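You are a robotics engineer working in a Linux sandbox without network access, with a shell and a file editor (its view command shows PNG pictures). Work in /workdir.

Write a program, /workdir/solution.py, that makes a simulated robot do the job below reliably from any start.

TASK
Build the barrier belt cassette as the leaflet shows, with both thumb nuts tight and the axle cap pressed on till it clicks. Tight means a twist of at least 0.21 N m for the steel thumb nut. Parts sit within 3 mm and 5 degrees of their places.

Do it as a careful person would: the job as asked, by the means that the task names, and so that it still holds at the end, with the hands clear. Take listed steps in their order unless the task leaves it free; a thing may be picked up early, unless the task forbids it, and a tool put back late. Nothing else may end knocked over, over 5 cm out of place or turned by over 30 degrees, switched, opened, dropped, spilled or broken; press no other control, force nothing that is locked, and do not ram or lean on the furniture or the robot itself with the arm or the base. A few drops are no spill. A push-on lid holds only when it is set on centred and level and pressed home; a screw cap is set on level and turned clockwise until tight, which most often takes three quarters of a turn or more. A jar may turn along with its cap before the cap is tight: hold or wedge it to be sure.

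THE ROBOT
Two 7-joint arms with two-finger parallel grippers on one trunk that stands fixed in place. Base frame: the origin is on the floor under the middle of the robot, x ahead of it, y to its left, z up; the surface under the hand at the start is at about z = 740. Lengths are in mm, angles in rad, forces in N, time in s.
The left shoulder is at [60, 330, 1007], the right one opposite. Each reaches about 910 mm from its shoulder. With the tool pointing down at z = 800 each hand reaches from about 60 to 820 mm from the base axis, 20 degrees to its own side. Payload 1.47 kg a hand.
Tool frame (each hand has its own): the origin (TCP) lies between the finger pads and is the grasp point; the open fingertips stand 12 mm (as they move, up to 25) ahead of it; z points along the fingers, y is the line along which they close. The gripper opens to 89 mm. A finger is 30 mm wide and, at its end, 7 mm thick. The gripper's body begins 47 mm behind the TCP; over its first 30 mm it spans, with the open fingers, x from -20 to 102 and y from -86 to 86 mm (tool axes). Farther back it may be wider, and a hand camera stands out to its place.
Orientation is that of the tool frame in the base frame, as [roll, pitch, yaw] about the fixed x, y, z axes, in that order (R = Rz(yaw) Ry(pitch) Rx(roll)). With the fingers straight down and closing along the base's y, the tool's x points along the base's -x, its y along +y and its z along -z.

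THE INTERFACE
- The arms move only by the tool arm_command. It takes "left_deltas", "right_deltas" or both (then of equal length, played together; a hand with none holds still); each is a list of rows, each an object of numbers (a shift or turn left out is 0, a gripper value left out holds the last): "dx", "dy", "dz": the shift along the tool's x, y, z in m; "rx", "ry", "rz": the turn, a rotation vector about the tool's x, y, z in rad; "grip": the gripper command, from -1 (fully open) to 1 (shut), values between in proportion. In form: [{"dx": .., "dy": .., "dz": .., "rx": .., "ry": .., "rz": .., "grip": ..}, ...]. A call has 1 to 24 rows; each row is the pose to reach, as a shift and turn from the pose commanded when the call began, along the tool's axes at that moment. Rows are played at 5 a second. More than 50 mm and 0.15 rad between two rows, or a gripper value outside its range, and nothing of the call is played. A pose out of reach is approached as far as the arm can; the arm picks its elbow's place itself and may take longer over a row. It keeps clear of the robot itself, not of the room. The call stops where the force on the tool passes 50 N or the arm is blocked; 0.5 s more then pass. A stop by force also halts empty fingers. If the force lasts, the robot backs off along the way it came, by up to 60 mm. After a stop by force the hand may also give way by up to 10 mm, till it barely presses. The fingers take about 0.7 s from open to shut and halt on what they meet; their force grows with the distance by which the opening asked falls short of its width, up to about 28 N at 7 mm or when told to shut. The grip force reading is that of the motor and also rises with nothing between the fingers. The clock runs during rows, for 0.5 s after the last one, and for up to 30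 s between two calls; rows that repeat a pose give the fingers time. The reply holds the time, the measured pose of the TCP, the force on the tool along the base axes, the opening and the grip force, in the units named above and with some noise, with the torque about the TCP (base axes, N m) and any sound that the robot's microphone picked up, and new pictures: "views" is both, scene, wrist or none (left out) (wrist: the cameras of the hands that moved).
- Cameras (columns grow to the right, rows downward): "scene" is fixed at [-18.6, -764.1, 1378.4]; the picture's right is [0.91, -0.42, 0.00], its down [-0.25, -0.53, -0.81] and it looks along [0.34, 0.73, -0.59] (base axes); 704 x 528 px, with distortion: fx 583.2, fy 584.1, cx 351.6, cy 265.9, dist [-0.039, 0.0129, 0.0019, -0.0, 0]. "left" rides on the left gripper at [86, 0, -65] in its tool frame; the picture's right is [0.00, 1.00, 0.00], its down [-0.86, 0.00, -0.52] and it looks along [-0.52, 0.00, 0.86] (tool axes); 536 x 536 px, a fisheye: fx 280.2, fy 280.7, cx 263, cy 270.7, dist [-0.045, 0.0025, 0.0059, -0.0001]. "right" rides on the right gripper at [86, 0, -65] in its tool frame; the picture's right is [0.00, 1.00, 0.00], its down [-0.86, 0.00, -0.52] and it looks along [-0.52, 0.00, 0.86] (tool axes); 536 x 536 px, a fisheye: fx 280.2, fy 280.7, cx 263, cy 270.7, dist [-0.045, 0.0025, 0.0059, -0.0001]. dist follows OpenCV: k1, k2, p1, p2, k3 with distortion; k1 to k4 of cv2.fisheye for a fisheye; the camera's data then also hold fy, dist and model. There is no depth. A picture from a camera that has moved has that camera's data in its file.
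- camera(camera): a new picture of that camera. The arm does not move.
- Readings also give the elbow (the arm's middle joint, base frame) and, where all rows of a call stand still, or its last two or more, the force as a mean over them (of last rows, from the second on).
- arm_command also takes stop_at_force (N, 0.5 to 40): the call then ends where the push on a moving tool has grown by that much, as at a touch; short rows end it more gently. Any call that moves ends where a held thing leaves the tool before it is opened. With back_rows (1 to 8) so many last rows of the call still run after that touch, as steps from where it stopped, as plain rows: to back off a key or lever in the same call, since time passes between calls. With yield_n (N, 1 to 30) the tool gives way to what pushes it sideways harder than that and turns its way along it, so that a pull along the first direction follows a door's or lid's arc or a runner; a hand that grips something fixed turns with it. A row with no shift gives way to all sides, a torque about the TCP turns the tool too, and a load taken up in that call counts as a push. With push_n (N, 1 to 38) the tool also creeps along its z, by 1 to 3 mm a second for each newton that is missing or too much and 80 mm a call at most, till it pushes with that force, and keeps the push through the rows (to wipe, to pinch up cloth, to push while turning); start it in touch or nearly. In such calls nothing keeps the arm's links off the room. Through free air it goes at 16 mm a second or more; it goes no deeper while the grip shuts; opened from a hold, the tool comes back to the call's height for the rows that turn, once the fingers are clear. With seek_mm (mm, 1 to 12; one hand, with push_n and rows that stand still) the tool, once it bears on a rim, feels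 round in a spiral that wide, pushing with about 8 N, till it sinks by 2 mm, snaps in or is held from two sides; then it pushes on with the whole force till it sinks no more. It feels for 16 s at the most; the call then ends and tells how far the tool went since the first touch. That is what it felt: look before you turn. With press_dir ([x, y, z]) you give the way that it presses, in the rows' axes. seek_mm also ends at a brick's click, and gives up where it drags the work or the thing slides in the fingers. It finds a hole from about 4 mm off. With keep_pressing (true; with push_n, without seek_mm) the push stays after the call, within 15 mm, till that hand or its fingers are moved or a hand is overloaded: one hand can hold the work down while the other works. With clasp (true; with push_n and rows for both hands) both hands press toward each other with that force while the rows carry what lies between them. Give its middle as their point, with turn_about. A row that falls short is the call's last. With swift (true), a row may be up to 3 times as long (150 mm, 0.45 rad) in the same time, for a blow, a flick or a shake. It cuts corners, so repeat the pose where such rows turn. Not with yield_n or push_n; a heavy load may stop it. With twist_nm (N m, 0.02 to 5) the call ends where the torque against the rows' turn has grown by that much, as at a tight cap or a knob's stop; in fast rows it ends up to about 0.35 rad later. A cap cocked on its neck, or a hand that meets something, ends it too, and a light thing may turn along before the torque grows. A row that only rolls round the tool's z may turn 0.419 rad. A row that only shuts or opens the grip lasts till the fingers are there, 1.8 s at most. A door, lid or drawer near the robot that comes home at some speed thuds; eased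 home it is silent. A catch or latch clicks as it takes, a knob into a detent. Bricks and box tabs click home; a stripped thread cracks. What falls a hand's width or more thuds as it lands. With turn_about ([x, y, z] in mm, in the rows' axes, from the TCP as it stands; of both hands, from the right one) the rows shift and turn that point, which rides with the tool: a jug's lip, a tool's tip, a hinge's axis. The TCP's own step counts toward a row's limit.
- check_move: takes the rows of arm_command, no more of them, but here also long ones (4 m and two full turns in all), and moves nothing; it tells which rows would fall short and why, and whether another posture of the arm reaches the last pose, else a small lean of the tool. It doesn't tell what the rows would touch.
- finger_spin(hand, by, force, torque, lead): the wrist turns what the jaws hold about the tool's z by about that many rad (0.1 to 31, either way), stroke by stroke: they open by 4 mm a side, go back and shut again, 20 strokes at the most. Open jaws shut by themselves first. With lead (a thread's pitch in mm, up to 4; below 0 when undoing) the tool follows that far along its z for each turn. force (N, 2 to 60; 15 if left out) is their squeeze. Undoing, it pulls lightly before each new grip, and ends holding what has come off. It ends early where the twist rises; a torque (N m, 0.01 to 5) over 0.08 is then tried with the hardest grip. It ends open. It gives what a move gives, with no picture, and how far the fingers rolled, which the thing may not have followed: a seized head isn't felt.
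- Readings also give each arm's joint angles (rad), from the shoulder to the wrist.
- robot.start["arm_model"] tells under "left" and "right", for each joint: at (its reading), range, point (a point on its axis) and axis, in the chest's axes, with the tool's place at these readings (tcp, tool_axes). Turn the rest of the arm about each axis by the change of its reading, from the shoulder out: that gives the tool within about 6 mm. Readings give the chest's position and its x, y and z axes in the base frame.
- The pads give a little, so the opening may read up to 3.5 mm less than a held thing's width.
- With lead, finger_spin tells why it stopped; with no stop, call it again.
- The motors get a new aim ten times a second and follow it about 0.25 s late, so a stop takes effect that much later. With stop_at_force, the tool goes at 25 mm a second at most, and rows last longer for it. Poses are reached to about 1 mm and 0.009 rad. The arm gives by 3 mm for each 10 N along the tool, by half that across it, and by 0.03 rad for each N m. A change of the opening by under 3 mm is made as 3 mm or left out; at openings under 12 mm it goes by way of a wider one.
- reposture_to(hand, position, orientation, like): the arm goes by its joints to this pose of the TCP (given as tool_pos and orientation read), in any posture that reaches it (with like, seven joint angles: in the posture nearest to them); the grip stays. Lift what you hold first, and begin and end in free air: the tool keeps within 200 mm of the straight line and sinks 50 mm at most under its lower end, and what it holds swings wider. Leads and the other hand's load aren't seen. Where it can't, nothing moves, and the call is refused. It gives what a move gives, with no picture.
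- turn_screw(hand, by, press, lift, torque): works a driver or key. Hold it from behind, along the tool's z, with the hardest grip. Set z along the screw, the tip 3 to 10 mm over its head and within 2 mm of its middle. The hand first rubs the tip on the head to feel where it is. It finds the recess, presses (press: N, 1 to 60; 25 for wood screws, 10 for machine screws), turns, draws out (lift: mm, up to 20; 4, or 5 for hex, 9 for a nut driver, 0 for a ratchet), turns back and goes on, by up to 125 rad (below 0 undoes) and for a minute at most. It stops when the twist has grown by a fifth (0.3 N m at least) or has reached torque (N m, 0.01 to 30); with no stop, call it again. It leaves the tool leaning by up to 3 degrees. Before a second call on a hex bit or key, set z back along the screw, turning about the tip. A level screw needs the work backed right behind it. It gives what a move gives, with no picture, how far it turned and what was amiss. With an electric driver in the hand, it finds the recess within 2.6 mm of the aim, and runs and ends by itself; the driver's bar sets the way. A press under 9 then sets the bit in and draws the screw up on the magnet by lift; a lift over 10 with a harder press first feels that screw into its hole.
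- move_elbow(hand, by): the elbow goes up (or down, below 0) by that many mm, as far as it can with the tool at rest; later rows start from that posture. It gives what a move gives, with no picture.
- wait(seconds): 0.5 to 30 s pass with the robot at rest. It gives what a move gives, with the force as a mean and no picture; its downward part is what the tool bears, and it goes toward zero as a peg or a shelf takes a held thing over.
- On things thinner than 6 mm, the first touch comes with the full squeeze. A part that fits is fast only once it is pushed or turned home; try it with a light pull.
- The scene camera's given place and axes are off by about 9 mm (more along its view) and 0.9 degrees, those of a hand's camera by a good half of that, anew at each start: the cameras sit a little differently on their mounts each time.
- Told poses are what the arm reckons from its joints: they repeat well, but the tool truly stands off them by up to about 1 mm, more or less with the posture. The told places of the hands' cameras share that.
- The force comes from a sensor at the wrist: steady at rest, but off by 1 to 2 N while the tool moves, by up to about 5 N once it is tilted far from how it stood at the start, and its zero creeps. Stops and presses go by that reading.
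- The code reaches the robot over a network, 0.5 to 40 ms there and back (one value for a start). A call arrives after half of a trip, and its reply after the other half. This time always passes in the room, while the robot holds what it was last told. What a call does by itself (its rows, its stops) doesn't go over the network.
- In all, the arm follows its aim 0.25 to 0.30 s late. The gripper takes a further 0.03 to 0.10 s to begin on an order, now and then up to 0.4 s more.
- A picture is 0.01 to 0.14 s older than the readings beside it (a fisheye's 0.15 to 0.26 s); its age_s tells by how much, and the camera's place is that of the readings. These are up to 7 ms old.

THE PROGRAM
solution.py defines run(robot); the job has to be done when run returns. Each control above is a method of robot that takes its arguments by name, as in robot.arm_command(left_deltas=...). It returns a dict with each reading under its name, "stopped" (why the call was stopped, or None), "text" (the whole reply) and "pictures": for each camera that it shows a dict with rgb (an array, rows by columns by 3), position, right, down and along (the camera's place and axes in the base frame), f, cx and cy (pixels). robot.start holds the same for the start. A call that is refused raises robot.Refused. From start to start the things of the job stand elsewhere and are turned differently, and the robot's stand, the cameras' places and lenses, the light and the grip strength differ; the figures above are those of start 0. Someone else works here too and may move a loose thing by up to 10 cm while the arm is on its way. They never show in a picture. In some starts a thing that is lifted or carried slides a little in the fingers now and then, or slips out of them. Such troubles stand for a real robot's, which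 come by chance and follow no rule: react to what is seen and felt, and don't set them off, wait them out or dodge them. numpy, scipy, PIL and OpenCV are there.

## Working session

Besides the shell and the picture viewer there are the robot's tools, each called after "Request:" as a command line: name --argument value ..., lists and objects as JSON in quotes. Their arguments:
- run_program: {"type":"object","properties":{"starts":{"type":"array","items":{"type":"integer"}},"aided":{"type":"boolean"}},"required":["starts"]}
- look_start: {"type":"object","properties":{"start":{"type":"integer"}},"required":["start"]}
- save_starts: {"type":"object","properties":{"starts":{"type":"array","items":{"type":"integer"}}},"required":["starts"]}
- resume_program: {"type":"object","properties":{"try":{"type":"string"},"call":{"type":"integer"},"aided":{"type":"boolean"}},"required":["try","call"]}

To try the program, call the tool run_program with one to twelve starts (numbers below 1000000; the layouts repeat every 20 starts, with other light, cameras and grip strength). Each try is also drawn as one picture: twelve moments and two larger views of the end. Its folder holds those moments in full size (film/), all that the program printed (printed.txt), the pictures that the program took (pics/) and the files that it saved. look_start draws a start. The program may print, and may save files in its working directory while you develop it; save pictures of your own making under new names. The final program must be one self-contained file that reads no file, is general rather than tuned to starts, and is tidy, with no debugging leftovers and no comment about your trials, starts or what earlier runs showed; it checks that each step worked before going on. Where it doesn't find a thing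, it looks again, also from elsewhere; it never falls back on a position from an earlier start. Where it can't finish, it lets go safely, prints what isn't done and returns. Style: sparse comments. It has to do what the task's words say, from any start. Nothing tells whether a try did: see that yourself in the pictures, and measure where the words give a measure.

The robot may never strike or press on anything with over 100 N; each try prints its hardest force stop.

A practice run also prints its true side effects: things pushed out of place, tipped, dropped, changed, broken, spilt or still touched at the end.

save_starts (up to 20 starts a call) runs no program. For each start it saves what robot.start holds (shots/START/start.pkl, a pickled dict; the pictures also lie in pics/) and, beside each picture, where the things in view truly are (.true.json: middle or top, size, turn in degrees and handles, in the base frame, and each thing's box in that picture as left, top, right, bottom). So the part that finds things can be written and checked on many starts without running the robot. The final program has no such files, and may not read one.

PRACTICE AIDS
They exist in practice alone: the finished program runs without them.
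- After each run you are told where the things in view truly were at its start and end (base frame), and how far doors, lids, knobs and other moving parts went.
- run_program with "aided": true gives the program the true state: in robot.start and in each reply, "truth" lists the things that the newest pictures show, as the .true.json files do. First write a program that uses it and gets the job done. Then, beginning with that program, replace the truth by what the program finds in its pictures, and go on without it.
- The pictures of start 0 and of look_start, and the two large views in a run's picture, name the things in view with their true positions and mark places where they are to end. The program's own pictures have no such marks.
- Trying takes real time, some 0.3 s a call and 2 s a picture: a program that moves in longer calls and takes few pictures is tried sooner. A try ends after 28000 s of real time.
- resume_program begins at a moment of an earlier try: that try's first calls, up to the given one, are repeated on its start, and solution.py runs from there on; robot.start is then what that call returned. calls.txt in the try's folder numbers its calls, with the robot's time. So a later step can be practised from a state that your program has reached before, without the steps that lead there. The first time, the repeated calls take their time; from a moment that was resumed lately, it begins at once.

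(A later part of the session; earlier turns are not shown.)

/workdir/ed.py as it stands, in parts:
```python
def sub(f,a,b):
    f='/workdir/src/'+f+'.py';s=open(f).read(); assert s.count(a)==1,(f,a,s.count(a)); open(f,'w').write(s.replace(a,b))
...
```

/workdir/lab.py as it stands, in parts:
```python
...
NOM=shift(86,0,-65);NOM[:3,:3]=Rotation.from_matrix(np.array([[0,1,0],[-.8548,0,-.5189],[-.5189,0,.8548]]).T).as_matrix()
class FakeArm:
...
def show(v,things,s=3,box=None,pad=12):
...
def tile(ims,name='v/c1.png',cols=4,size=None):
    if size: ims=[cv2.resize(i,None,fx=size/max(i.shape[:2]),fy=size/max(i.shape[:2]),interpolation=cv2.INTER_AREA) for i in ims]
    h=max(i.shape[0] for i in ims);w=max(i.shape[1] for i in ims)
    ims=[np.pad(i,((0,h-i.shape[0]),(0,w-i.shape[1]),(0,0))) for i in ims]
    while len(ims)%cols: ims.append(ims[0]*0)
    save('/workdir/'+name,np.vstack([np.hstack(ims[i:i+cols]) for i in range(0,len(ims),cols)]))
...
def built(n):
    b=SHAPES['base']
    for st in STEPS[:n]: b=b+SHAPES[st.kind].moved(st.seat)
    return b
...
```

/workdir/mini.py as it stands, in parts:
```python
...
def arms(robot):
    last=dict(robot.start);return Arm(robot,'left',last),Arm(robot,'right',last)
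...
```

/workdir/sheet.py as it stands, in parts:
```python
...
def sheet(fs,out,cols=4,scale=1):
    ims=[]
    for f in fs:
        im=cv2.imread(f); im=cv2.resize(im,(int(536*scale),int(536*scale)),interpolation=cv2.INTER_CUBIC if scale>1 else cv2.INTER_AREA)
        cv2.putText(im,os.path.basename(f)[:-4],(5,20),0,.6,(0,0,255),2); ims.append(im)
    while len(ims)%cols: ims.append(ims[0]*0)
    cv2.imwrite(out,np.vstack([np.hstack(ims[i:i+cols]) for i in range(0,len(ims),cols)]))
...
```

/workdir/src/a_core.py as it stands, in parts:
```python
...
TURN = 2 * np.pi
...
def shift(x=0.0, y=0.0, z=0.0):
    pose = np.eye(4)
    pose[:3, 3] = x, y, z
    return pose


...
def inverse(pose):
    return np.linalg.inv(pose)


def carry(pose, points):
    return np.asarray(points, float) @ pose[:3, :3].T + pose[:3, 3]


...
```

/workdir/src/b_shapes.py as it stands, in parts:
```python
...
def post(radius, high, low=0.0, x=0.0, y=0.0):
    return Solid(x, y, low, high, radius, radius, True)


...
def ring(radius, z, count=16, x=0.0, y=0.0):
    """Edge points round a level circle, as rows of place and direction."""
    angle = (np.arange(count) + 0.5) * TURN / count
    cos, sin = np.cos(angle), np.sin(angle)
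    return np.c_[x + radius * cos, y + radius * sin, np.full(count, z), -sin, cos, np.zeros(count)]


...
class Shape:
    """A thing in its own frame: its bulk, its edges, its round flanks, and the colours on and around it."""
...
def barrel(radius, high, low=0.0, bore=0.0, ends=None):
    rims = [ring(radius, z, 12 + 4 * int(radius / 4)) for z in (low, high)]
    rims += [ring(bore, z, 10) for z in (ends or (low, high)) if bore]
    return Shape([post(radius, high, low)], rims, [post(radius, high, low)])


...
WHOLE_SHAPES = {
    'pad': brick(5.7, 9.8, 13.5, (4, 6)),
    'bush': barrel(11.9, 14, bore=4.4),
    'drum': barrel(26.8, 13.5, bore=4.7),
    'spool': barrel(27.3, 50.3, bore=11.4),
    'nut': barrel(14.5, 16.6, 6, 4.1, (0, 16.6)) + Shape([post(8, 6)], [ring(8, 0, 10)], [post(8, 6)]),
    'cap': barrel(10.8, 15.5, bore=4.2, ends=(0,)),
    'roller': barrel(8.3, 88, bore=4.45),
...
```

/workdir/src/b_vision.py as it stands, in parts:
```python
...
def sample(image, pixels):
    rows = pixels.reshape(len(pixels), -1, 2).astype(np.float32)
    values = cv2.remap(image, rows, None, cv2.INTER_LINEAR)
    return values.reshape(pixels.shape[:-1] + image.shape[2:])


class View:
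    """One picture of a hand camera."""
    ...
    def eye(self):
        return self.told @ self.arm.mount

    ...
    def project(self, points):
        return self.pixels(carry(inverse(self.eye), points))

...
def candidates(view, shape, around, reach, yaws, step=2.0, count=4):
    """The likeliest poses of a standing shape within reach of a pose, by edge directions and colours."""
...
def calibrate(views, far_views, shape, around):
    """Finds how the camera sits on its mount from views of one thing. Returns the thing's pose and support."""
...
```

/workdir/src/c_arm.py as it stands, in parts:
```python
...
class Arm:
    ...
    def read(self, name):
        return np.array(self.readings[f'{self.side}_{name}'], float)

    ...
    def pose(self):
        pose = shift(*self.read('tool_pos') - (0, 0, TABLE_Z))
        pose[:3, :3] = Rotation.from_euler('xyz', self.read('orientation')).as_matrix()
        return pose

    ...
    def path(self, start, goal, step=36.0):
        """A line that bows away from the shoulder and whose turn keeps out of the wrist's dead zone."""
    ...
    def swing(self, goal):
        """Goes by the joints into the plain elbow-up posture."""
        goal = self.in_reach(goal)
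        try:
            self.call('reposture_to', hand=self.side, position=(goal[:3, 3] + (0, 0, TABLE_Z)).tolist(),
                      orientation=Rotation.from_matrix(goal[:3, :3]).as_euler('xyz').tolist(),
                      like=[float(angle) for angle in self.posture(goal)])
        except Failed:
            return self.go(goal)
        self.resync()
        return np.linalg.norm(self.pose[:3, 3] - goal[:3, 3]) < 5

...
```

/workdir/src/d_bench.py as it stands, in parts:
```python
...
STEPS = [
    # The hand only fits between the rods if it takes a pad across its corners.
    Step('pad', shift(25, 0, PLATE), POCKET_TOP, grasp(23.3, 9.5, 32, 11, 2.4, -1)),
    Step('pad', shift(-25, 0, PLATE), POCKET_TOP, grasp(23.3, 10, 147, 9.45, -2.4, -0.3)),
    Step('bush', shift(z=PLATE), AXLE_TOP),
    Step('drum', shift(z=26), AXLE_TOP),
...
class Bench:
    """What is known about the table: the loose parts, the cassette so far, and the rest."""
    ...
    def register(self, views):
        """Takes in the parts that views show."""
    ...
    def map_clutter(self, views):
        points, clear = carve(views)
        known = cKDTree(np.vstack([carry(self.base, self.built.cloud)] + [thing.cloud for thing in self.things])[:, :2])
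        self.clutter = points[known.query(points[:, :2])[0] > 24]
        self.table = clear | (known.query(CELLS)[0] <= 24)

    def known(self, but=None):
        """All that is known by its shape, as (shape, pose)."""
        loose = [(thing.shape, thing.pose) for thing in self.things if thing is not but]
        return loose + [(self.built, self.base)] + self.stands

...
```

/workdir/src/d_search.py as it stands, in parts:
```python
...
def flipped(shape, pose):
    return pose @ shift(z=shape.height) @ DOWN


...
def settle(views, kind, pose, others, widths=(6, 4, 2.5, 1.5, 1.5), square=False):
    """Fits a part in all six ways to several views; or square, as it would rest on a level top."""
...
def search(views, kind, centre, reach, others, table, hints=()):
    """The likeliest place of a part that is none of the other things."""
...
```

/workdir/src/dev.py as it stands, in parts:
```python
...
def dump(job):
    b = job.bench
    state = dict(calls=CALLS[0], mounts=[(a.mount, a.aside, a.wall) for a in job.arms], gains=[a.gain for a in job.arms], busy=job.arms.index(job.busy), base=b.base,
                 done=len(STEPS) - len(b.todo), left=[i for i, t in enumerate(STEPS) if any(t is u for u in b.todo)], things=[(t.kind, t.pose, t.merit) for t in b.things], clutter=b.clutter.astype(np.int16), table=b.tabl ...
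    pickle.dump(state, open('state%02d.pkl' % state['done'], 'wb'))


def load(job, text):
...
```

View /workdir/runs/030_start109/film.png

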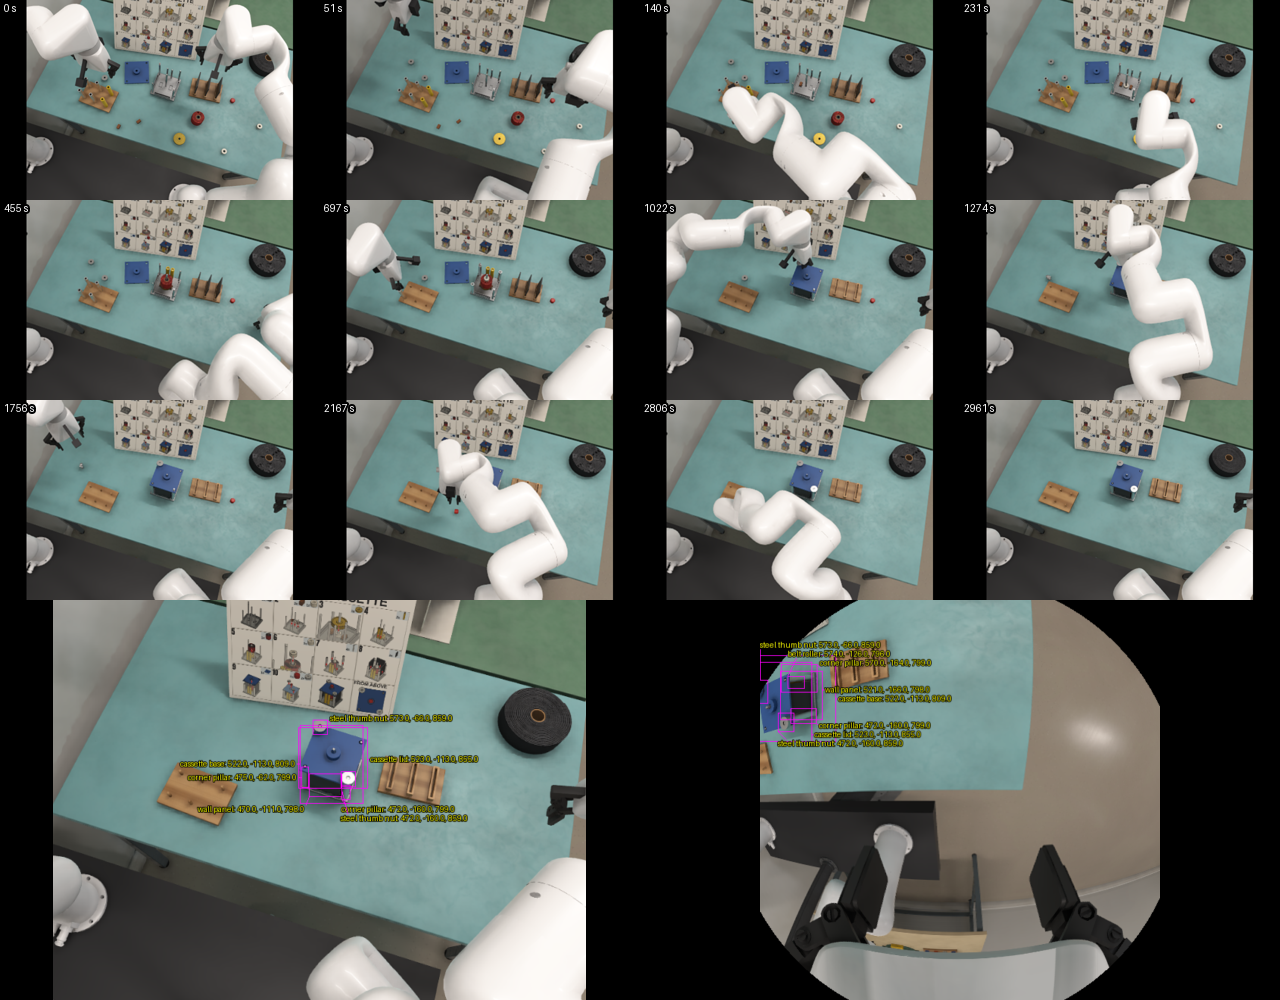

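```bash
cd /workdir; cat sheet.py; ls runs/030_start109/pics | sed -n '1,8p'; ls runs/030_start109/pics | wc -l; sed -n '1015,1095p' runs/030_start109/calls.txt | cut -c1-60 | paste - - - - 
```

```text
import sys,glob,cv2,numpy as np,os
def sheet(fs,out,cols=4,scale=1):
    ims=[]
    for f in fs:
        im=cv2.imread(f); im=cv2.resize(im,(int(536*scale),int(536*scale)),interpolation=cv2.INTER_CUBIC if scale>1 else cv2.INTER_AREA)
        cv2.putText(im,os.path.basename(f)[:-4],(5,20),0,.6,(0,0,255),2); ims.append(im)
    while len(ims)%cols: ims.append(ims[0]*0)
    cv2.imwrite(out,np.vstack([np.hstack(ims[i:i+cols]) for i in range(0,len(ims),cols)]))
if __name__=='__main__':
    d=glob.glob(f'runs/{int(sys.argv[1]):03d}_*')[0]
    fs=[f for f in sorted(glob.glob(d+'/pics/*.png')) if int(sys.argv[2])<=int(os.path.basename(f).split('_')[0])<=int(sys.argv[3])]
    sheet(fs,'v/sheet.png',int(sys.argv[4]) if len(sys.argv)>4 else 4,float(sys.argv[5]) if len(sys.argv)>5 else 1)
000_left.json
000_left.png
000_right.json
000_right.png
000_scene.json
000_scene.png
006_right.json
006_right.png
504
1015 2068.0 s camera	1016 2075.0 s arm_command	1017 2075.7 s arm_command	1018 2075.7 s camera
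1019 2078.2 s arm_command	1020 2079.3 s arm_command	1021 2080.7 s arm_command	1022 2082.2 s arm_command
1023 2087.6 s arm_command	1024 2088.9 s arm_command	1025 2090.1 s arm_command	1026 2092.5 s arm_command
1027 2093.4 s arm_command	1028 2095.0 s arm_command	1029 2096.8 s reposture_to	1030 2097.8 s arm_command
1031 2098.5 s arm_command	1032 2098.5 s camera	1033 2101.5 s arm_command	1034 2102.3 s arm_command
1035 2102.3 s camera	1036 2105.3 s arm_command	1037 2106.0 s arm_command	1038 2106.1 s camera
1039 2109.0 s arm_command	1040 2109.8 s arm_command	1041 2109.8 s camera	1042 2118.4 s reposture_to
1043 2120.0 s arm_command	1044 2121.7 s arm_command	1045 2131.1 s arm_command	1046 2133.0 s arm_command
1047 2134.2 s arm_command	1048 2139.6 s arm_command	1049 2142.1 s arm_command	1050 2147.8 s arm_command
1051 2157.2 s arm_command	1052 2160.2 s arm_command	1053 2161.3 s arm_command	1054 2166.7 s arm_command
1055 2168.6 s arm_command	1056 2170.0 s arm_command	1057 2171.3 s arm_command	1058 2174.9 s reposture_to
1059 2175.9 s arm_command	1060 2176.7 s arm_command	1061 2176.7 s camera	1062 2179.7 s arm_command
1063 2180.4 s arm_command	1064 2180.4 s camera	1065 2183.4 s arm_command	1066 2184.2 s arm_command
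1067 2184.2 s camera	1068 2187.2 s arm_command	1069 2187.9 s arm_command	1070 2187.9 s camera
1071 2198.4 s reposture_to	1072 2199.8 s arm_command	1073 2202.0 s arm_command	1074 2211.5 s arm_command
1075 2213.6 s arm_command	1076 2214.8 s arm_command	1077 2220.1 s arm_command	1078 2222.7 s arm_command
1079 2228.1 s arm_command	1080 2230.3 s arm_command	1081 2239.8 s arm_command	1082 2242.8 s arm_command
1083 2243.9 s arm_command	1084 2249.3 s arm_command	1085 2251.7 s arm_command	1086 2253.0 s arm_command
1087 2254.6 s arm_command	1088 2259.9 s reposture_to	1089 2260.9 s arm_command	1090 2261.7 s arm_command
1091 2261.7 s camera	1092 2264.7 s arm_command	1093 2265.4 s arm_command	1094 2265.4 s camera
1095 2268.4 s arm_command			
```

```bash
cd /workdir; cat > t57.py <<'E'
# t57.py RUNDIR x y z half pic... : crops round a table point (z over table)
import sys,json,glob,cv2,numpy as np
d=sys.argv[1];P=np.array(list(map(float,sys.argv[2:5])))+(0,0,740);h=int(sys.argv[5]);ims=[]
for n in sys.argv[6:]:
    if ':' in n:
        n,xy=n.split(':');P=np.r_[list(map(float,xy.split(','))),P[2]]
    f=glob.glob(f'{d}/pics/{int(n):03d}_*.json')[0];p=json.load(open(f));im=cv2.imread(f[:-4]+'png')
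    s=np.array([p['right'],p['down'],p['along']])@(P-p['position']);o=np.hypot(*s[:2]);a=np.arctan2(o,s[2])
    u=s[:2]*a*np.polyval(np.r_[p['dist'][::-1],1],a*a)/o*(p['f'],p['fy'])+(p['cx'],p['cy'])
    c=cv2.resize(cv2.getRectSubPix(im,(2*h,2*h),tuple(map(float,u))),(300,300),interpolation=cv2.INTER_CUBIC);cv2.putText(c,n,(5,20),0,.6,(0,0,255),2);ims.append(c)
while len(ims)%4: ims.append(ims[0]*0)
cv2.imwrite('v/sheet.png',np.vstack([np.hstack(ims[i:i+4]) for i in range(0,len(ims),4)]))
E
python3 t57.py runs/030_start109 310 -10 8 70 1099:480,-220 1102 1105 1108 1129:310,-10 1135 1159 1165 1190 1196 1221 1227 1251 1257 1282 1288 1313 1320 1345 1351 1378 1384 1408 1414
```

```text
(no output)
```

View /workdir/v/sheet.png

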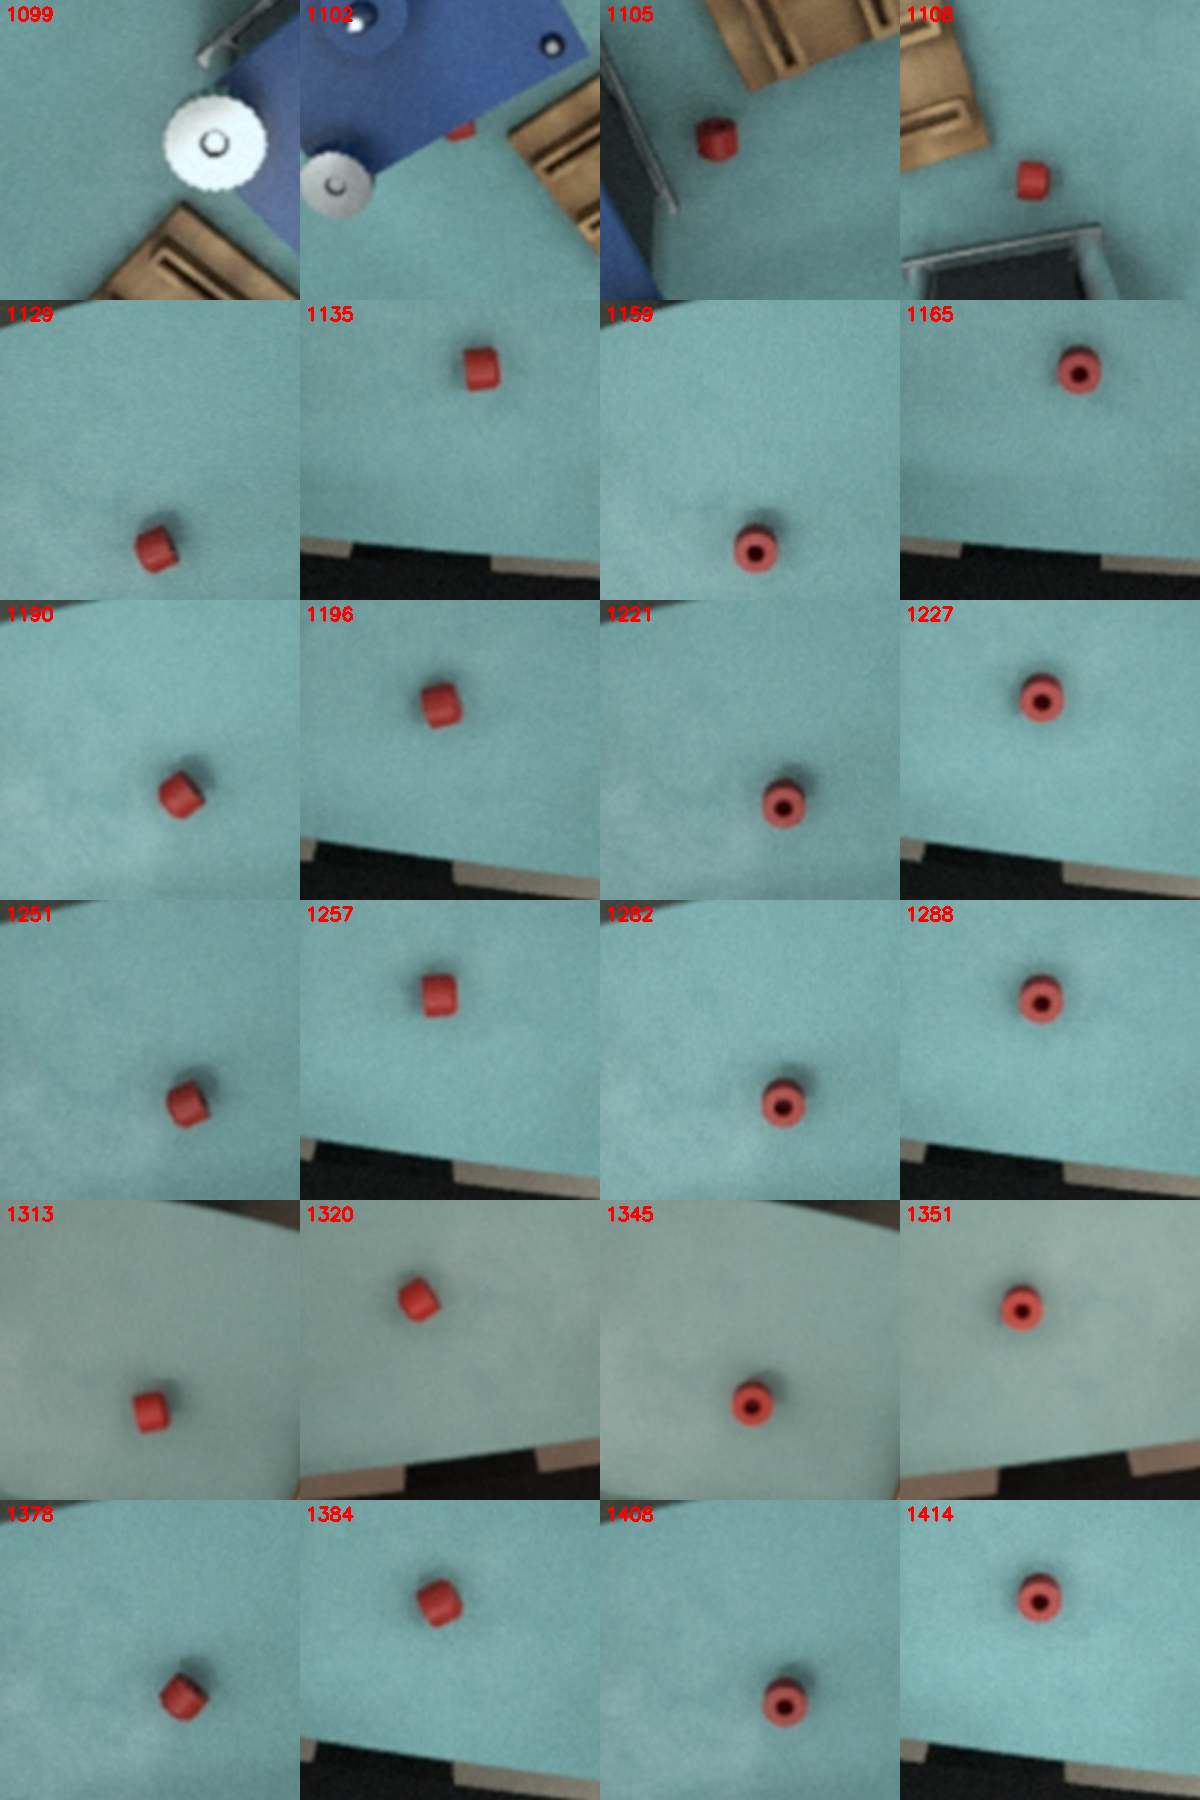

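```bash
cd /workdir; cat lab.py | head -60; cat runs/030_start109/pics/1129_right.json; ls runs/030_start109/pics | grep png | sort -n | head -24 | tr '\n' ' '
```

```text
import glob,os,json,time,pickle
exec(''.join(open(f'/workdir/src/{n}.py').read() for n in ('a_core','b_shapes','b_vision','c_arm','d_bench','d_search')))
from geo import save
TRUTH=json.load(open('/workdir/truth20.json'))
NOM=shift(86,0,-65);NOM[:3,:3]=Rotation.from_matrix(np.array([[0,1,0],[-.8548,0,-.5189],[-.5189,0,.8548]]).T).as_matrix()
class FakeArm:
    def __init__(s,side): s.side=side;s.mount=np.eye(4);s.gain=1;s.gap=88.8;s.pose=np.eye(4)
def views(folder,gap=88.8):
    arms={k:FakeArm(k) for k in ('left','right')};out={'left':[],'right':[]}
    for f in sorted(glob.glob(folder+'/pics/*.png')):
        n=os.path.basename(f)[:-4];side=n.split('_')[1]
        if side=='scene' or n.startswith('000'): continue
        p=json.load(open(f[:-4]+'.json'));p['rgb']=cv2.imread(f)[...,::-1]
        v=View(p,arms[side]);v.hand=v.told@inverse(NOM);v.name=n;out[side].append(v)
    return out
def truth(start,name): return [flat(t['centre'][0],t['centre'][1],deg(t['yaw']),t['foot_top_z'][0]-740) for t in TRUTH[str(start%20)] if t['name'].endswith(name)]
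def show(v,things,s=3,box=None,pad=12):
    P=[]
    for shape,pose in things:
        e=shape.edges(carry(inverse(pose),v.eye[:3,3]));p=carry(pose,e[:,:3]);P.append(v.project(p[v.shows(p,things)]))
    uv=np.vstack(P) if P else np.zeros((0,2))
    if box is None: box=np.r_[np.maximum(uv.min(0)-pad,0),np.minimum(uv.max(0)+pad,535)].astype(int)
    box=np.array(box)
    im=cv2.resize(v.image[box[1]:box[3],box[0]:box[2]].clip(0,255).astype(np.uint8),None,fx=s,fy=s,interpolation=cv2.INTER_CUBIC)
    for p in uv: cv2.circle(im,tuple(int(a) for a in ((p-box[:2]+.5)*s-.5)*16),16,(255,0,255),-1,cv2.LINE_AA,4)
    return im
def tile(ims,name='v/c1.png',cols=4,size=None):
    if size: ims=[cv2.resize(i,None,fx=size/max(i.shape[:2]),fy=size/max(i.shape[:2]),interpolation=cv2.INTER_AREA) for i in ims]
    h=max(i.shape[0] for i in ims);w=max(i.shape[1] for i in ims)
    ims=[np.pad(i,((0,h-i.shape[0]),(0,w-i.shape[1]),(0,0))) for i in ims]
    while len(ims)%cols: ims.append(ims[0]*0)
    save('/workdir/'+name,np.vstack([np.hstack(ims[i:i+cols]) for i in range(0,len(ims),cols)]))
np.set_printoptions(precision=2,suppress=True,linewidth=160)
def run_views(run,lo=0,hi=9999):
    folder=f'/workdir/runs/{run}' if os.path.isdir(f'/workdir/runs/{run}') else sorted(glob.glob(f'/workdir/runs/{run}*'))[0]
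    meta=[eval(l) for l in open(folder+'/views.txt')]
    files=[f for f in sorted(glob.glob(folder+'/pics/*.png'),key=lambda f:int(os.path.basename(f).split('_')[0])) if not os.path.basename(f).startswith('000')][-len(meta):]
    out={}
    for (call,side,gap,pose,mount),f in zip(meta,files):
        if not lo<=call<=hi: continue
        a=FakeArm(side);a.gap=gap;a.pose=np.array(pose);a.mount=np.array(mount)
        p=json.load(open(f[:-4]+'.json'));p['rgb']=cv2.imread(f)[...,::-1]
        try: out[call]=View(p,a)
        except Failed: print('no table',call)
    return out
def pic(v,box=(0,0,536,536),s=1): return show(v,[],s,box)
def built(n):
    b=SHAPES['base']
    for st in STEPS[:n]: b=b+SHAPES[st.kind].moved(st.seat)
    return b
def ringfit(vs,x,y,r,z,solid):
    sh=Shape([solid],[ring(r,z,24)])
    pl=lambda v: shift(x+v[0],y+v[1],v[2])@np.diag([1+v[3]/r,1+v[3]/r,1,1])
    val,sup=fit([Sighting(v,sh,pl) for v in vs],(2,2,2,1),(2,1.5,1.5,1.5))
    print('   r %.2f z %.2f at %.2f %.2f'%(r+val[3],z+val[2],x+val[0],y+val[1]),sup)
{"position": [245.6, 14.3, 1029.4], "right": [0.2283, 0.9736, 0.001], "down": [0.8335, -0.196, 0.5165], "along": [0.503, -0.1171, -0.8563], "f": 280.2, "cx": 263.0, "cy": 270.7, "fy": 280.7, "dist": [-0.045, 0.0025, 0.0059, -0.0001], "model": "fisheye", "age_s": 0.203}000_left.png 000_right.png 000_scene.png 006_right.png 010_right.png 013_right.png 017_right.png 022_right.png 026_right.png 029_right.png 033_right.png 039_left.png 043_left.png 046_left.png 051_left.png 055_left.png 058_left.png 062_left.png 070_right.png 074_right.png 083_right.png 091_right.png 101_right.png 107_right.png 
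```

```bash
cd /workdir; python3 t57.py runs/030_start109 290 0 8 22 1129 1132 1135 1138 1190:268,10 1193 1196 1199 1251 1254 1257 1260
```

```text
(no output)
```

View /workdir/v/sheet.png

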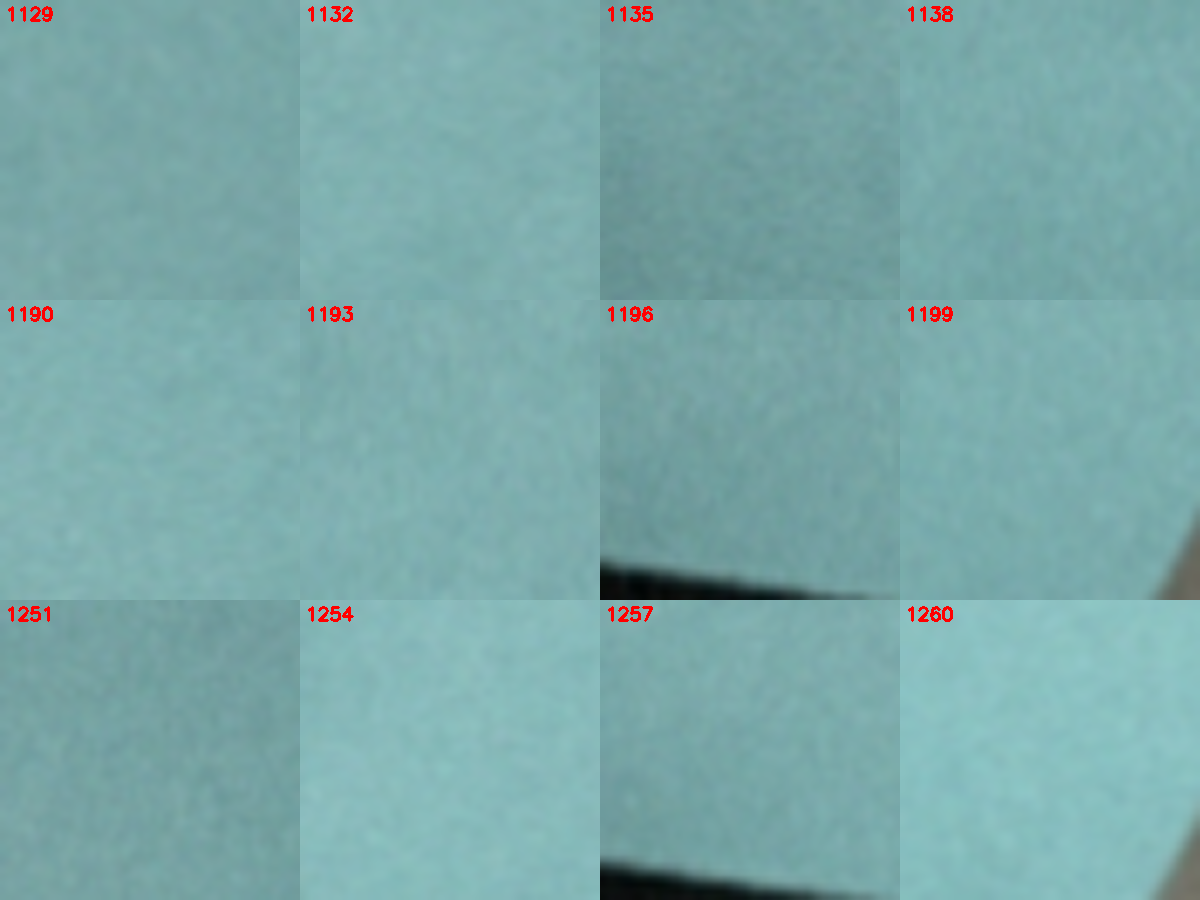

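```bash
cd /workdir; cat > lab3.py <<'E'
# views of a final-build run: V=final_views('030_start109') -> dict picture number -> View (lazy), with calibration and bench
exec(open('/workdir/lab.py').read())
class Lazy:
    def __init__(s,run):
        s.d=f'/workdir/runs/{run}';s.arms={k:FakeArm(k) for k in ('left','right')}
        for a in s.arms.values(): a.gain=None
        s.files={int(os.path.basename(f).split('_')[0]):f for f in glob.glob(s.d+'/pics/*.png')};s.files.pop(0);s.nums=sorted(s.files);s.cache={}
        b=s.bench=Bench();allv=[];close=[]
        for nums,k in ((s.nums[:8],4),(s.nums[8:15],3)):
            vs=[s[n] for n in nums]
            if b.base is None:
                b.base=max([candidates(v,b.built,shift(440,-50),250,np.arange(72)*TURN/72,3,1)[0] for v in vs[:k]],key=lambda f:f[1])[0]
            b.base,sup=calibrate(vs[k:],vs[:k],b.built,b.base);allv+=vs[:k];close+=vs[k:]
        b.register(allv);b.map_clutter(allv+close)
    def __getitem__(s,n):
        if n not in s.cache:
            f=s.files[n];p=json.load(open(f[:-4]+'.json'));p['rgb']=cv2.imread(f)[...,::-1]
            a=s.arms[f[:-4].split('_')[-1]];t=shift(*np.subtract(p['position'],(0,0,740)));t[:3,:3]=Rotation.from_matrix(np.array([p['right'],p['down'],p['along']]).T).as_matrix()
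            a.pose=t@inverse(NOM);s.cache[n]=View(p,a)
        return s.cache[n]
    def four(s,n): i=s.nums.index(n);return [s[m] for m in s.nums[i:i+4]]
    def upto(s,k):
        b=s.bench;b.built=built(k);b.todo=STEPS[k:];b.things=[t for t in b.things if t.kind in {st.kind for st in b.todo}]
def log(*a): pass
E
cat > t58.py <<'E'
exec(open('/workdir/lab3.py').read())
V=Lazy('030_start109');b=V.bench;print(b.base[:2,3],[(t.kind,t.pose[:2,3].round()) for t in b.things]);V.upto(18);b.things=[]
ims=[];out=[]
for n in (1099,1129,1190,1251,1313,1378):
    vs=V.four(n);c=shift(*np.mean([v.eye[:2,3] for v in vs],0))
    t=search(vs,'cap',c,230,b.known(),b.table);sh=WHOLE_SHAPES['cap']
    f=settle(vs,'cap',flipped(sh,t.pose),b.known(),(3,2,1.5,1.5),True)
    print(n,t.pose[:3,3],t.pose[:3,2],t.merit,np.round(t.info,2),'flipped',f.merit,np.round(f.info,2));out.append(t.pose)
    ims+=[show(v,[(sh,t.pose)],8,pad=6) for v in vs]
tile(ims,cols=8,size=200);pickle.dump(out,open('v/cap.pkl','wb'))
E
python3 t58.py
```

```text
[ 522.24 -113.46] [('panel', array([ 563., -303.])), ('pad', array([319., -45.])), ('cap', array([ 549., -437.])), ('pad', array([269.,  34.])), ('drum', array([ 297., -245.])), ('panel', array([ 560., -253.])), ('panel', array([ 565., -353.])), ('pillar', array([407., 173.])), ('lid', array([555.,  46.])), ('pillar', array([411., 228.])), ('pillar', array([351., 232.])), ('pillar', array([347., 177.])), ('roller', array([344., 122.])), ('roller', array([403., 118.])), ('spool', array([ 408., -298.])), ('nut', array([537., 282.])), ('nut', array([476., 183.])), ('bush', array([ 303., -447.])), ('bush', array([ 463., -580.]))]
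1099 [ 486.35 -203.9    11.21] [ 0.96 -0.27 -0.05] 0.7936035871505737 [ 0.86  0.98  1.    1.    2.    0.   -1.78  1.  ] flipped 0.7499999854875649 [ 0.76  0.9   1.    1.    2.    1.   -1.37  1.  ]
1129 [358.48 -18.56   2.21] [ 0.14 -0.15  0.98] 0.5834417630124975 [ 0.57  0.81  1.    1.    4.    0.   -4.81  1.  ] flipped 0.5569739847612573 [ 0.5   0.72  1.    1.    4.    1.   -2.37  1.  ]
1190 [338.81  -6.86  11.62] [-0.45  0.89 -0.05] 0.699654959617777 [ 0.68  0.93  1.    1.    4.    0.   -1.98  1.  ] flipped 0.7400932704670872 [ 0.68  0.91  1.    1.    4.    1.   -1.27  1.  ]
1251 [343.1   -4.87  10.44] [-0.31  0.95 -0.  ] 0.7976966173017315 [ 0.73  0.91  1.    1.    4.    1.   -1.31  1.  ] flipped 0.7599010210698567 [ 0.69  0.9   1.    1.    4.    1.   -1.24  1.  ]
1313 [340.43   6.58  10.44] [ 0.42 -0.91 -0.  ] 0.7665548378694143 [ 0.7   0.91  1.    1.    4.    1.   -0.29  1.  ] flipped 0.7329020368291976 [ 0.67  0.91  1.    1.    4.    1.   -0.37  1.  ]
1378 [342.12  -3.93  10.44] [-0.73  0.69 -0.  ] 0.705817506050865 [ 0.64  0.92  1.    1.    4.    1.   -1.92  1.  ] flipped 0.7211455997845806 [ 0.66  0.9   1.    1.    4.    1.   -1.28  1.  ]
```

View /workdir/v/c1.png

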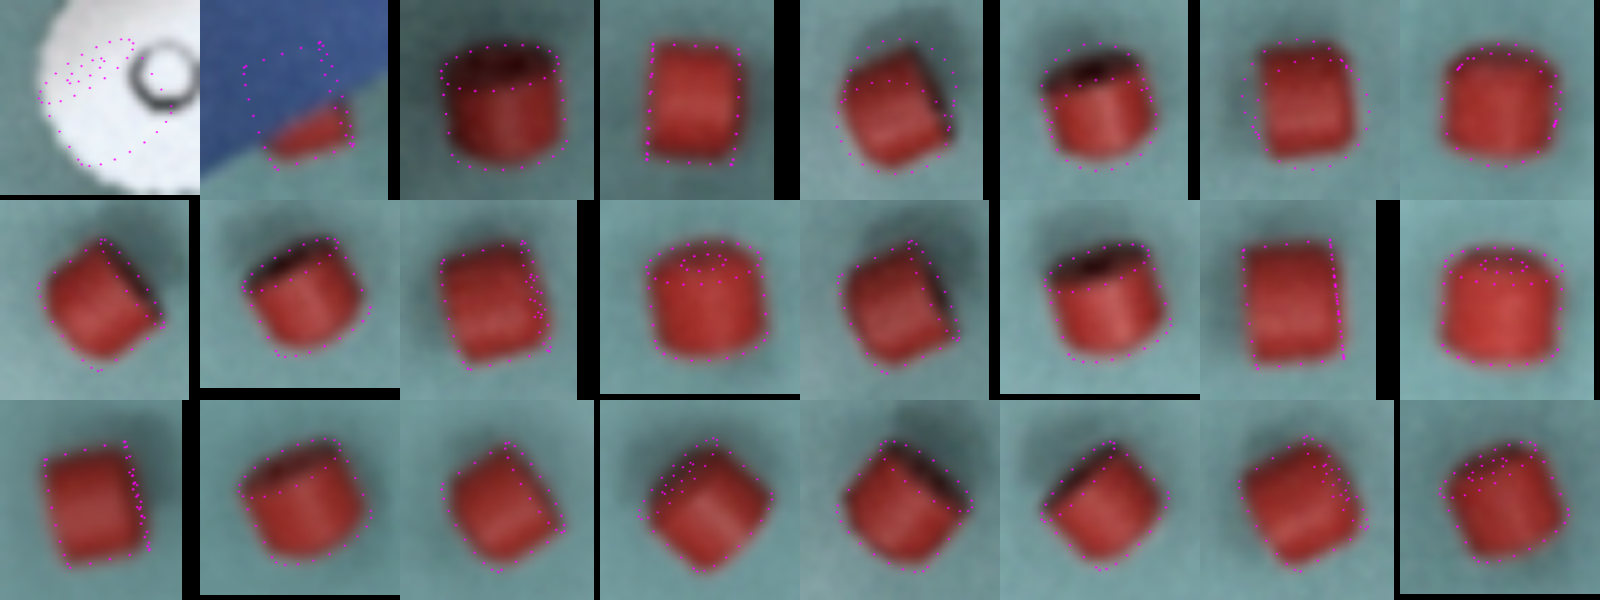

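```bash
cd /workdir; cat > t59.py <<'E'
exec(open('/workdir/lab3.py').read())
V=Lazy('030_start109');b=V.bench;V.upto(18);b.things=[]
P=pickle.load(open('v/cap.pkl','rb'));old=WHOLE_SHAPES['cap']
P[1]=P[3].copy();P[1][:2,3]=(360,-19)
def cap(r,h,r2,h2): return barrel(r,h,bore=4.2,ends=(0,))+Shape([post(r2,h2,h)],[ring(r2,h2,12)])
for dims in ((10.8,15.5,8,15.6),(10.5,14,8.3,16.5),(10.5,13.5,8.3,16),(10.3,14,8.3,16.5),(10.5,14.5,8.3,17),(10.5,14,7.5,16.5),(10.5,14,9,16.5),(10.7,14,8.3,16.5)):
  sh=WHOLE_SHAPES['cap']=cap(*dims);R=[]
  for n,p in zip((1099,1129,1190,1251,1313,1378),P):
    vs=V.four(n)
    r=[max((settle(vs,'cap',q@shift(z=dz),b.known(),(3,2,1.5,1.5),True) for dz in (-1,0,1)),key=lambda t:t.merit) for q in (flipped(old,p),p)]
    R.append([t.merit for t in r])
    if dims[1]==14 and dims[0]==10.5 and dims[2]==8.3:
        for z in (0,sh.height):
            at=carry(r[0].pose,[(0,0,z)]);nrm=r[0].pose[:3,2]*(1 if z else -1)
            print('   ',n,z,[(round(float(nrm@(v.eye[:3,3]-at[0])/np.linalg.norm(v.eye[:3,3]-at[0])),2),int(sample(v.image,v.project(at))[0,0])) for v in vs])
  print(dims,np.round(R,2).tolist(),np.mean(R,0))
E
python3 t59.py
```

```text
(10.8, 15.5, 8, 15.6) [[0.75, 0.77], [0.42, 0.22], [0.7, 0.75], [0.78, 0.77], [0.73, 0.76], [0.73, 0.74]] [0.68 0.67]
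    1099 0 [(-0.3, 236), (0.14, 70), (0.42, 51), (0.06, 114)]
    1099 16.5 [(0.25, 223), (-0.18, 54), (-0.46, 126), (-0.11, 102)]
    1129 0 [(0.09, 86), (0.32, 81), (-0.01, 97), (-0.36, 106)]
    1129 16.5 [(-0.15, 153), (-0.37, 171), (-0.04, 159), (0.32, 172)]
    1190 0 [(0.23, 71), (0.3, 57), (-0.12, 138), (-0.35, 166)]
    1190 16.5 [(-0.28, 154), (-0.34, 157), (0.07, 112), (0.31, 103)]
    1251 0 [(0.16, 63), (0.33, 47), (-0.04, 132), (-0.36, 190)]
    1251 16.5 [(-0.21, 123), (-0.37, 178), (-0.01, 137), (0.31, 115)]
    1313 0 [(-0.09, 141), (0.34, 82), (0.19, 106), (-0.28, 165)]
    1313 16.5 [(0.04, 83), (-0.39, 156), (-0.24, 126), (0.22, 69)]
    1378 0 [(0.29, 62), (0.25, 68), (-0.21, 153), (-0.34, 157)]
    1378 16.5 [(-0.34, 145), (-0.3, 152), (0.16, 108), (0.29, 91)]
(10.5, 14, 8.3, 16.5) [[0.82, 0.66], [0.44, 0.18], [0.81, 0.64], [0.8, 0.63], [0.83, 0.65], [0.82, 0.67]] [0.75 0.57]
(10.5, 13.5, 8.3, 16) [[0.8, 0.65], [0.43, 0.22], [0.78, 0.64], [0.78, 0.62], [0.83, 0.63], [0.79, 0.67]] [0.74 0.57]
(10.3, 14, 8.3, 16.5) [[0.82, 0.66], [0.44, 0.21], [0.82, 0.62], [0.8, 0.63], [0.82, 0.64], [0.81, 0.65]] [0.75 0.57]
(10.5, 14.5, 8.3, 17) [[0.83, 0.67], [0.43, 0.18], [0.83, 0.65], [0.79, 0.64], [0.82, 0.66], [0.84, 0.68]] [0.76 0.58]
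(10.5, 14, 7.5, 16.5) [[0.8, 0.68], [0.43, 0.19], [0.81, 0.62], [0.81, 0.62], [0.83, 0.63], [0.81, 0.7]] [0.75 0.58]
(10.5, 14, 9, 16.5) [[0.81, 0.62], [0.43, 0.18], [0.8, 0.64], [0.76, 0.65], [0.81, 0.67], [0.82, 0.66]] [0.74 0.57]
(10.7, 14, 8.3, 16.5) [[0.8, 0.64], [0.42, 0.19], [0.81, 0.66], [0.8, 0.63], [0.83, 0.67], [0.84, 0.67]] [0.75 0.57]
```

```bash
cd /workdir; python3 - <<'E'
from ed import sub
sub('src/b_shapes.py',"    'cap': barrel(10.8, 15.5, bore=4.2, ends=(0,)),","    'cap': barrel(10.6, 14.5, bore=4.2, ends=(0,)) + Shape([post(8.3, 17, 14.5)], [ring(8.3, 17, 12)]),")
E
cat ed.py; cat > t60.py <<'E'
exec(open('/workdir/lab3.py').read())
V=Lazy('030_start109');b=V.bench;V.upto(17);b.things=[t for t in b.things if t.kind=='cap']
ims=[]
for n in (662,677,706,795,827,842,888,977,992,1008,1039):
    vs=V.four(n);c=shift(*np.mean([v.eye[:2,3] for v in vs],0))
    t=search(vs,'nut',c,230,b.known(),b.table);sh=WHOLE_SHAPES['nut']
    print(n,t.pose[:3,3],t.pose[:3,2],t.merit,np.round(t.info,2))
    ims+=[show(v,[(sh,t.pose)],5,pad=10) for v in vs]
tile(ims,cols=8,size=200)
V.upto(18);b.things=[]
for n in (1099,1129,1159,1190,1221,1251,1313,1345,1378):
    vs=V.four(n);c=shift(*np.mean([v.eye[:2,3] for v in vs],0))
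    t=search(vs,'cap',c,230,b.known(),b.table);print(n,t.pose[:3,3],t.pose[:3,2],t.merit,np.round(t.info,2))
E
python3 t60.py;  sed -n '594,662p' runs/030_start109/calls.txt | cut -c1-60 | paste - - - - - -
```

```text
def sub(f,a,b):
    f='/workdir/src/'+f+'.py';s=open(f).read(); assert s.count(a)==1,(f,a,s.count(a)); open(f,'w').write(s.replace(a,b))
def between(f,a,b,new):
    f='/workdir/src/'+f+'.py';s=open(f).read(); assert s.count(a)==1,(f,a,s.count(a)); i=s.index(a);j=s.index(b,i) if b else len(s); open(f,'w').write(s[:i]+new+s[j:])
662 [545.83 179.     0.  ] [0. 0. 1.] 0.9270841881801751 [ 0.86  0.91  1.    1.    4.    1.   -0.66  1.  ]
677 [545.98 178.99   0.  ] [0. 0. 1.] 0.9443963050842284 [ 0.87  0.92  1.    1.    4.    1.   -0.76  1.  ]
706 [676.25 135.99  14.23] [-0.99 -0.15  0.  ] 0.3284012974997131 [0.35 0.94 1.   1.   4.   1.   0.23 0.5 ]
795 [461.79 252.71  14.23] [-0.91  0.42 -0.  ] 0.7144659895645945 [0.66 0.82 1.   1.   4.   1.   0.57 0.97]
827 [667.37 189.34  14.23] [-0.99 -0.14 -0.  ] 0.3076583701639185 [0.31 1.   1.   1.   4.   1.   5.41 0.58]
842 [699.26 -42.55  19.64] [-0.91 -0.13 -0.4 ] 0.40719950654798287 [ 0.5   0.95  1.    1.    4.    0.   -4.1   0.53]
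888 [686.89  17.05  14.23] [-0.11  0.99  0.  ] 0.3592510670750136 [0.41 0.92 1.   1.   4.   1.   1.28 0.41]
977 [667.27 189.13  14.23] [-0.99 -0.15 -0.  ] 0.2871250982345679 [0.28 1.   1.   1.   4.   1.   5.52 0.58]
992 [508.62 306.34  14.23] [-0.57  0.82 -0.  ] 0.7095552348070912 [0.65 0.78 1.   1.   4.   1.   0.71 0.99]
1008 [676.07 128.05  15.8 ] [-0.95 -0.28 -0.1 ] 0.3519518381127736 [ 0.44  0.95  1.    1.    4.    0.   -4.47  0.52]
1039 [500.2  319.87   0.  ] [0. 0. 1.] 0.9137006664276123 [ 0.84  0.91  1.    1.    4.    1.   -0.7   1.  ]
1099 [ 486.35 -203.9    11.21] [ 0.96 -0.27 -0.05] 0.7936035871505737 [ 0.86  0.98  1.    1.    2.    0.   -1.78  1.  ]
1129 [358.48 -18.56   2.21] [ 0.14 -0.15  0.98] 0.5834417630124975 [ 0.57  0.81  1.    1.    4.    0.   -4.81  1.  ]
1159 [359.33 -20.11   0.  ] [ 0. -0.  1.] 1.0442108569321809 [ 0.97  0.83  1.    1.    4.    1.   -0.    1.  ]
1190 [338.81  -6.86  11.62] [-0.45  0.89 -0.05] 0.699654959617777 [ 0.68  0.93  1.    1.    4.    0.   -1.98  1.  ]
1221 [339.74   0.51   0.  ] [ 0. -0.  1.] 1.0513096222171077 [0.98 0.87 1.   1.   4.   1.   0.24 1.  ]
1251 [343.1   -4.87  10.44] [-0.31  0.95 -0.  ] 0.7976966173017315 [ 0.73  0.91  1.    1.    4.    1.   -1.31  1.  ]
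1313 [340.43   6.58  10.44] [ 0.42 -0.91 -0.  ] 0.7665548378694143 [ 0.7   0.91  1.    1.    4.    1.   -0.29  1.  ]
1345 [339.22  -1.19   0.  ] [-0. -0.  1.] 1.0582165289808203 [0.99 0.83 1.   1.   4.   1.   0.83 1.  ]
1378 [342.12  -3.93  10.44] [-0.73  0.69 -0.  ] 0.705817506050865 [ 0.64  0.92  1.    1.    4.    1.   -1.92  1.  ]
594 1139.2 s camera	595 1146.2 s arm_command	596 1147.0 s arm_command	597 1147.0 s camera	598 1148.0 s arm_command	599 1153.4 s arm_command
600 1154.5 s arm_command	601 1155.9 s arm_command	602 1157.2 s arm_command	603 1158.1 s reposture_to	604 1159.0 s arm_command	605 1159.8 s arm_command
606 1159.8 s camera	607 1162.8 s arm_command	608 1163.5 s arm_command	609 1163.5 s camera	610 1166.5 s arm_command	611 1167.3 s arm_command
612 1167.3 s camera	613 1170.3 s arm_command	614 1171.0 s arm_command	615 1171.0 s camera	616 1172.7 s arm_command	617 1173.7 s arm_command
618 1179.0 s reposture_to	619 1179.9 s arm_command	620 1180.7 s arm_command	621 1180.7 s camera	622 1183.7 s arm_command	623 1184.4 s arm_command
624 1184.5 s camera	625 1187.4 s arm_command	626 1188.2 s arm_command	627 1188.2 s camera	628 1191.2 s arm_command	629 1191.9 s arm_command
630 1192.0 s camera	631 1194.5 s reposture_to	632 1195.8 s arm_command	633 1196.6 s arm_command	634 1196.6 s camera	635 1203.6 s arm_command
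636 1204.3 s arm_command	637 1204.3 s camera	638 1206.8 s arm_command	639 1208.3 s arm_command	640 1209.9 s arm_command	641 1211.2 s arm_command
642 1212.5 s arm_command	643 1214.9 s arm_command	644 1215.9 s arm_command	645 1217.2 s arm_command	646 1222.0 s reposture_to	647 1222.9 s arm_command
648 1223.7 s arm_command	649 1223.7 s camera	650 1226.7 s arm_command	651 1227.4 s arm_command	652 1227.5 s camera	653 1230.5 s arm_command
654 1231.2 s arm_command	655 1231.2 s camera	656 1234.2 s arm_command	657 1235.0 s arm_command	658 1235.0 s camera	659 1241.3 s arm_command
660 1244.5 s reposture_to	661 1246.9 s arm_command	662 1249.3 s reposture_to			Traceback (most recent call last):
  File "<stdin>", line 2, in <module>
  File "/workdir/ed.py", line 2, in sub
    f='/workdir/src/'+f+'.py';s=open(f).read(); assert s.count(a)==1,(f,a,s.count(a)); open(f,'w').write(s.replace(a,b))
                                ~~~~^^^
FileNotFoundError: [Errno 2] No such file or directory: '/workdir/src/src/b_shapes.py.py'
```

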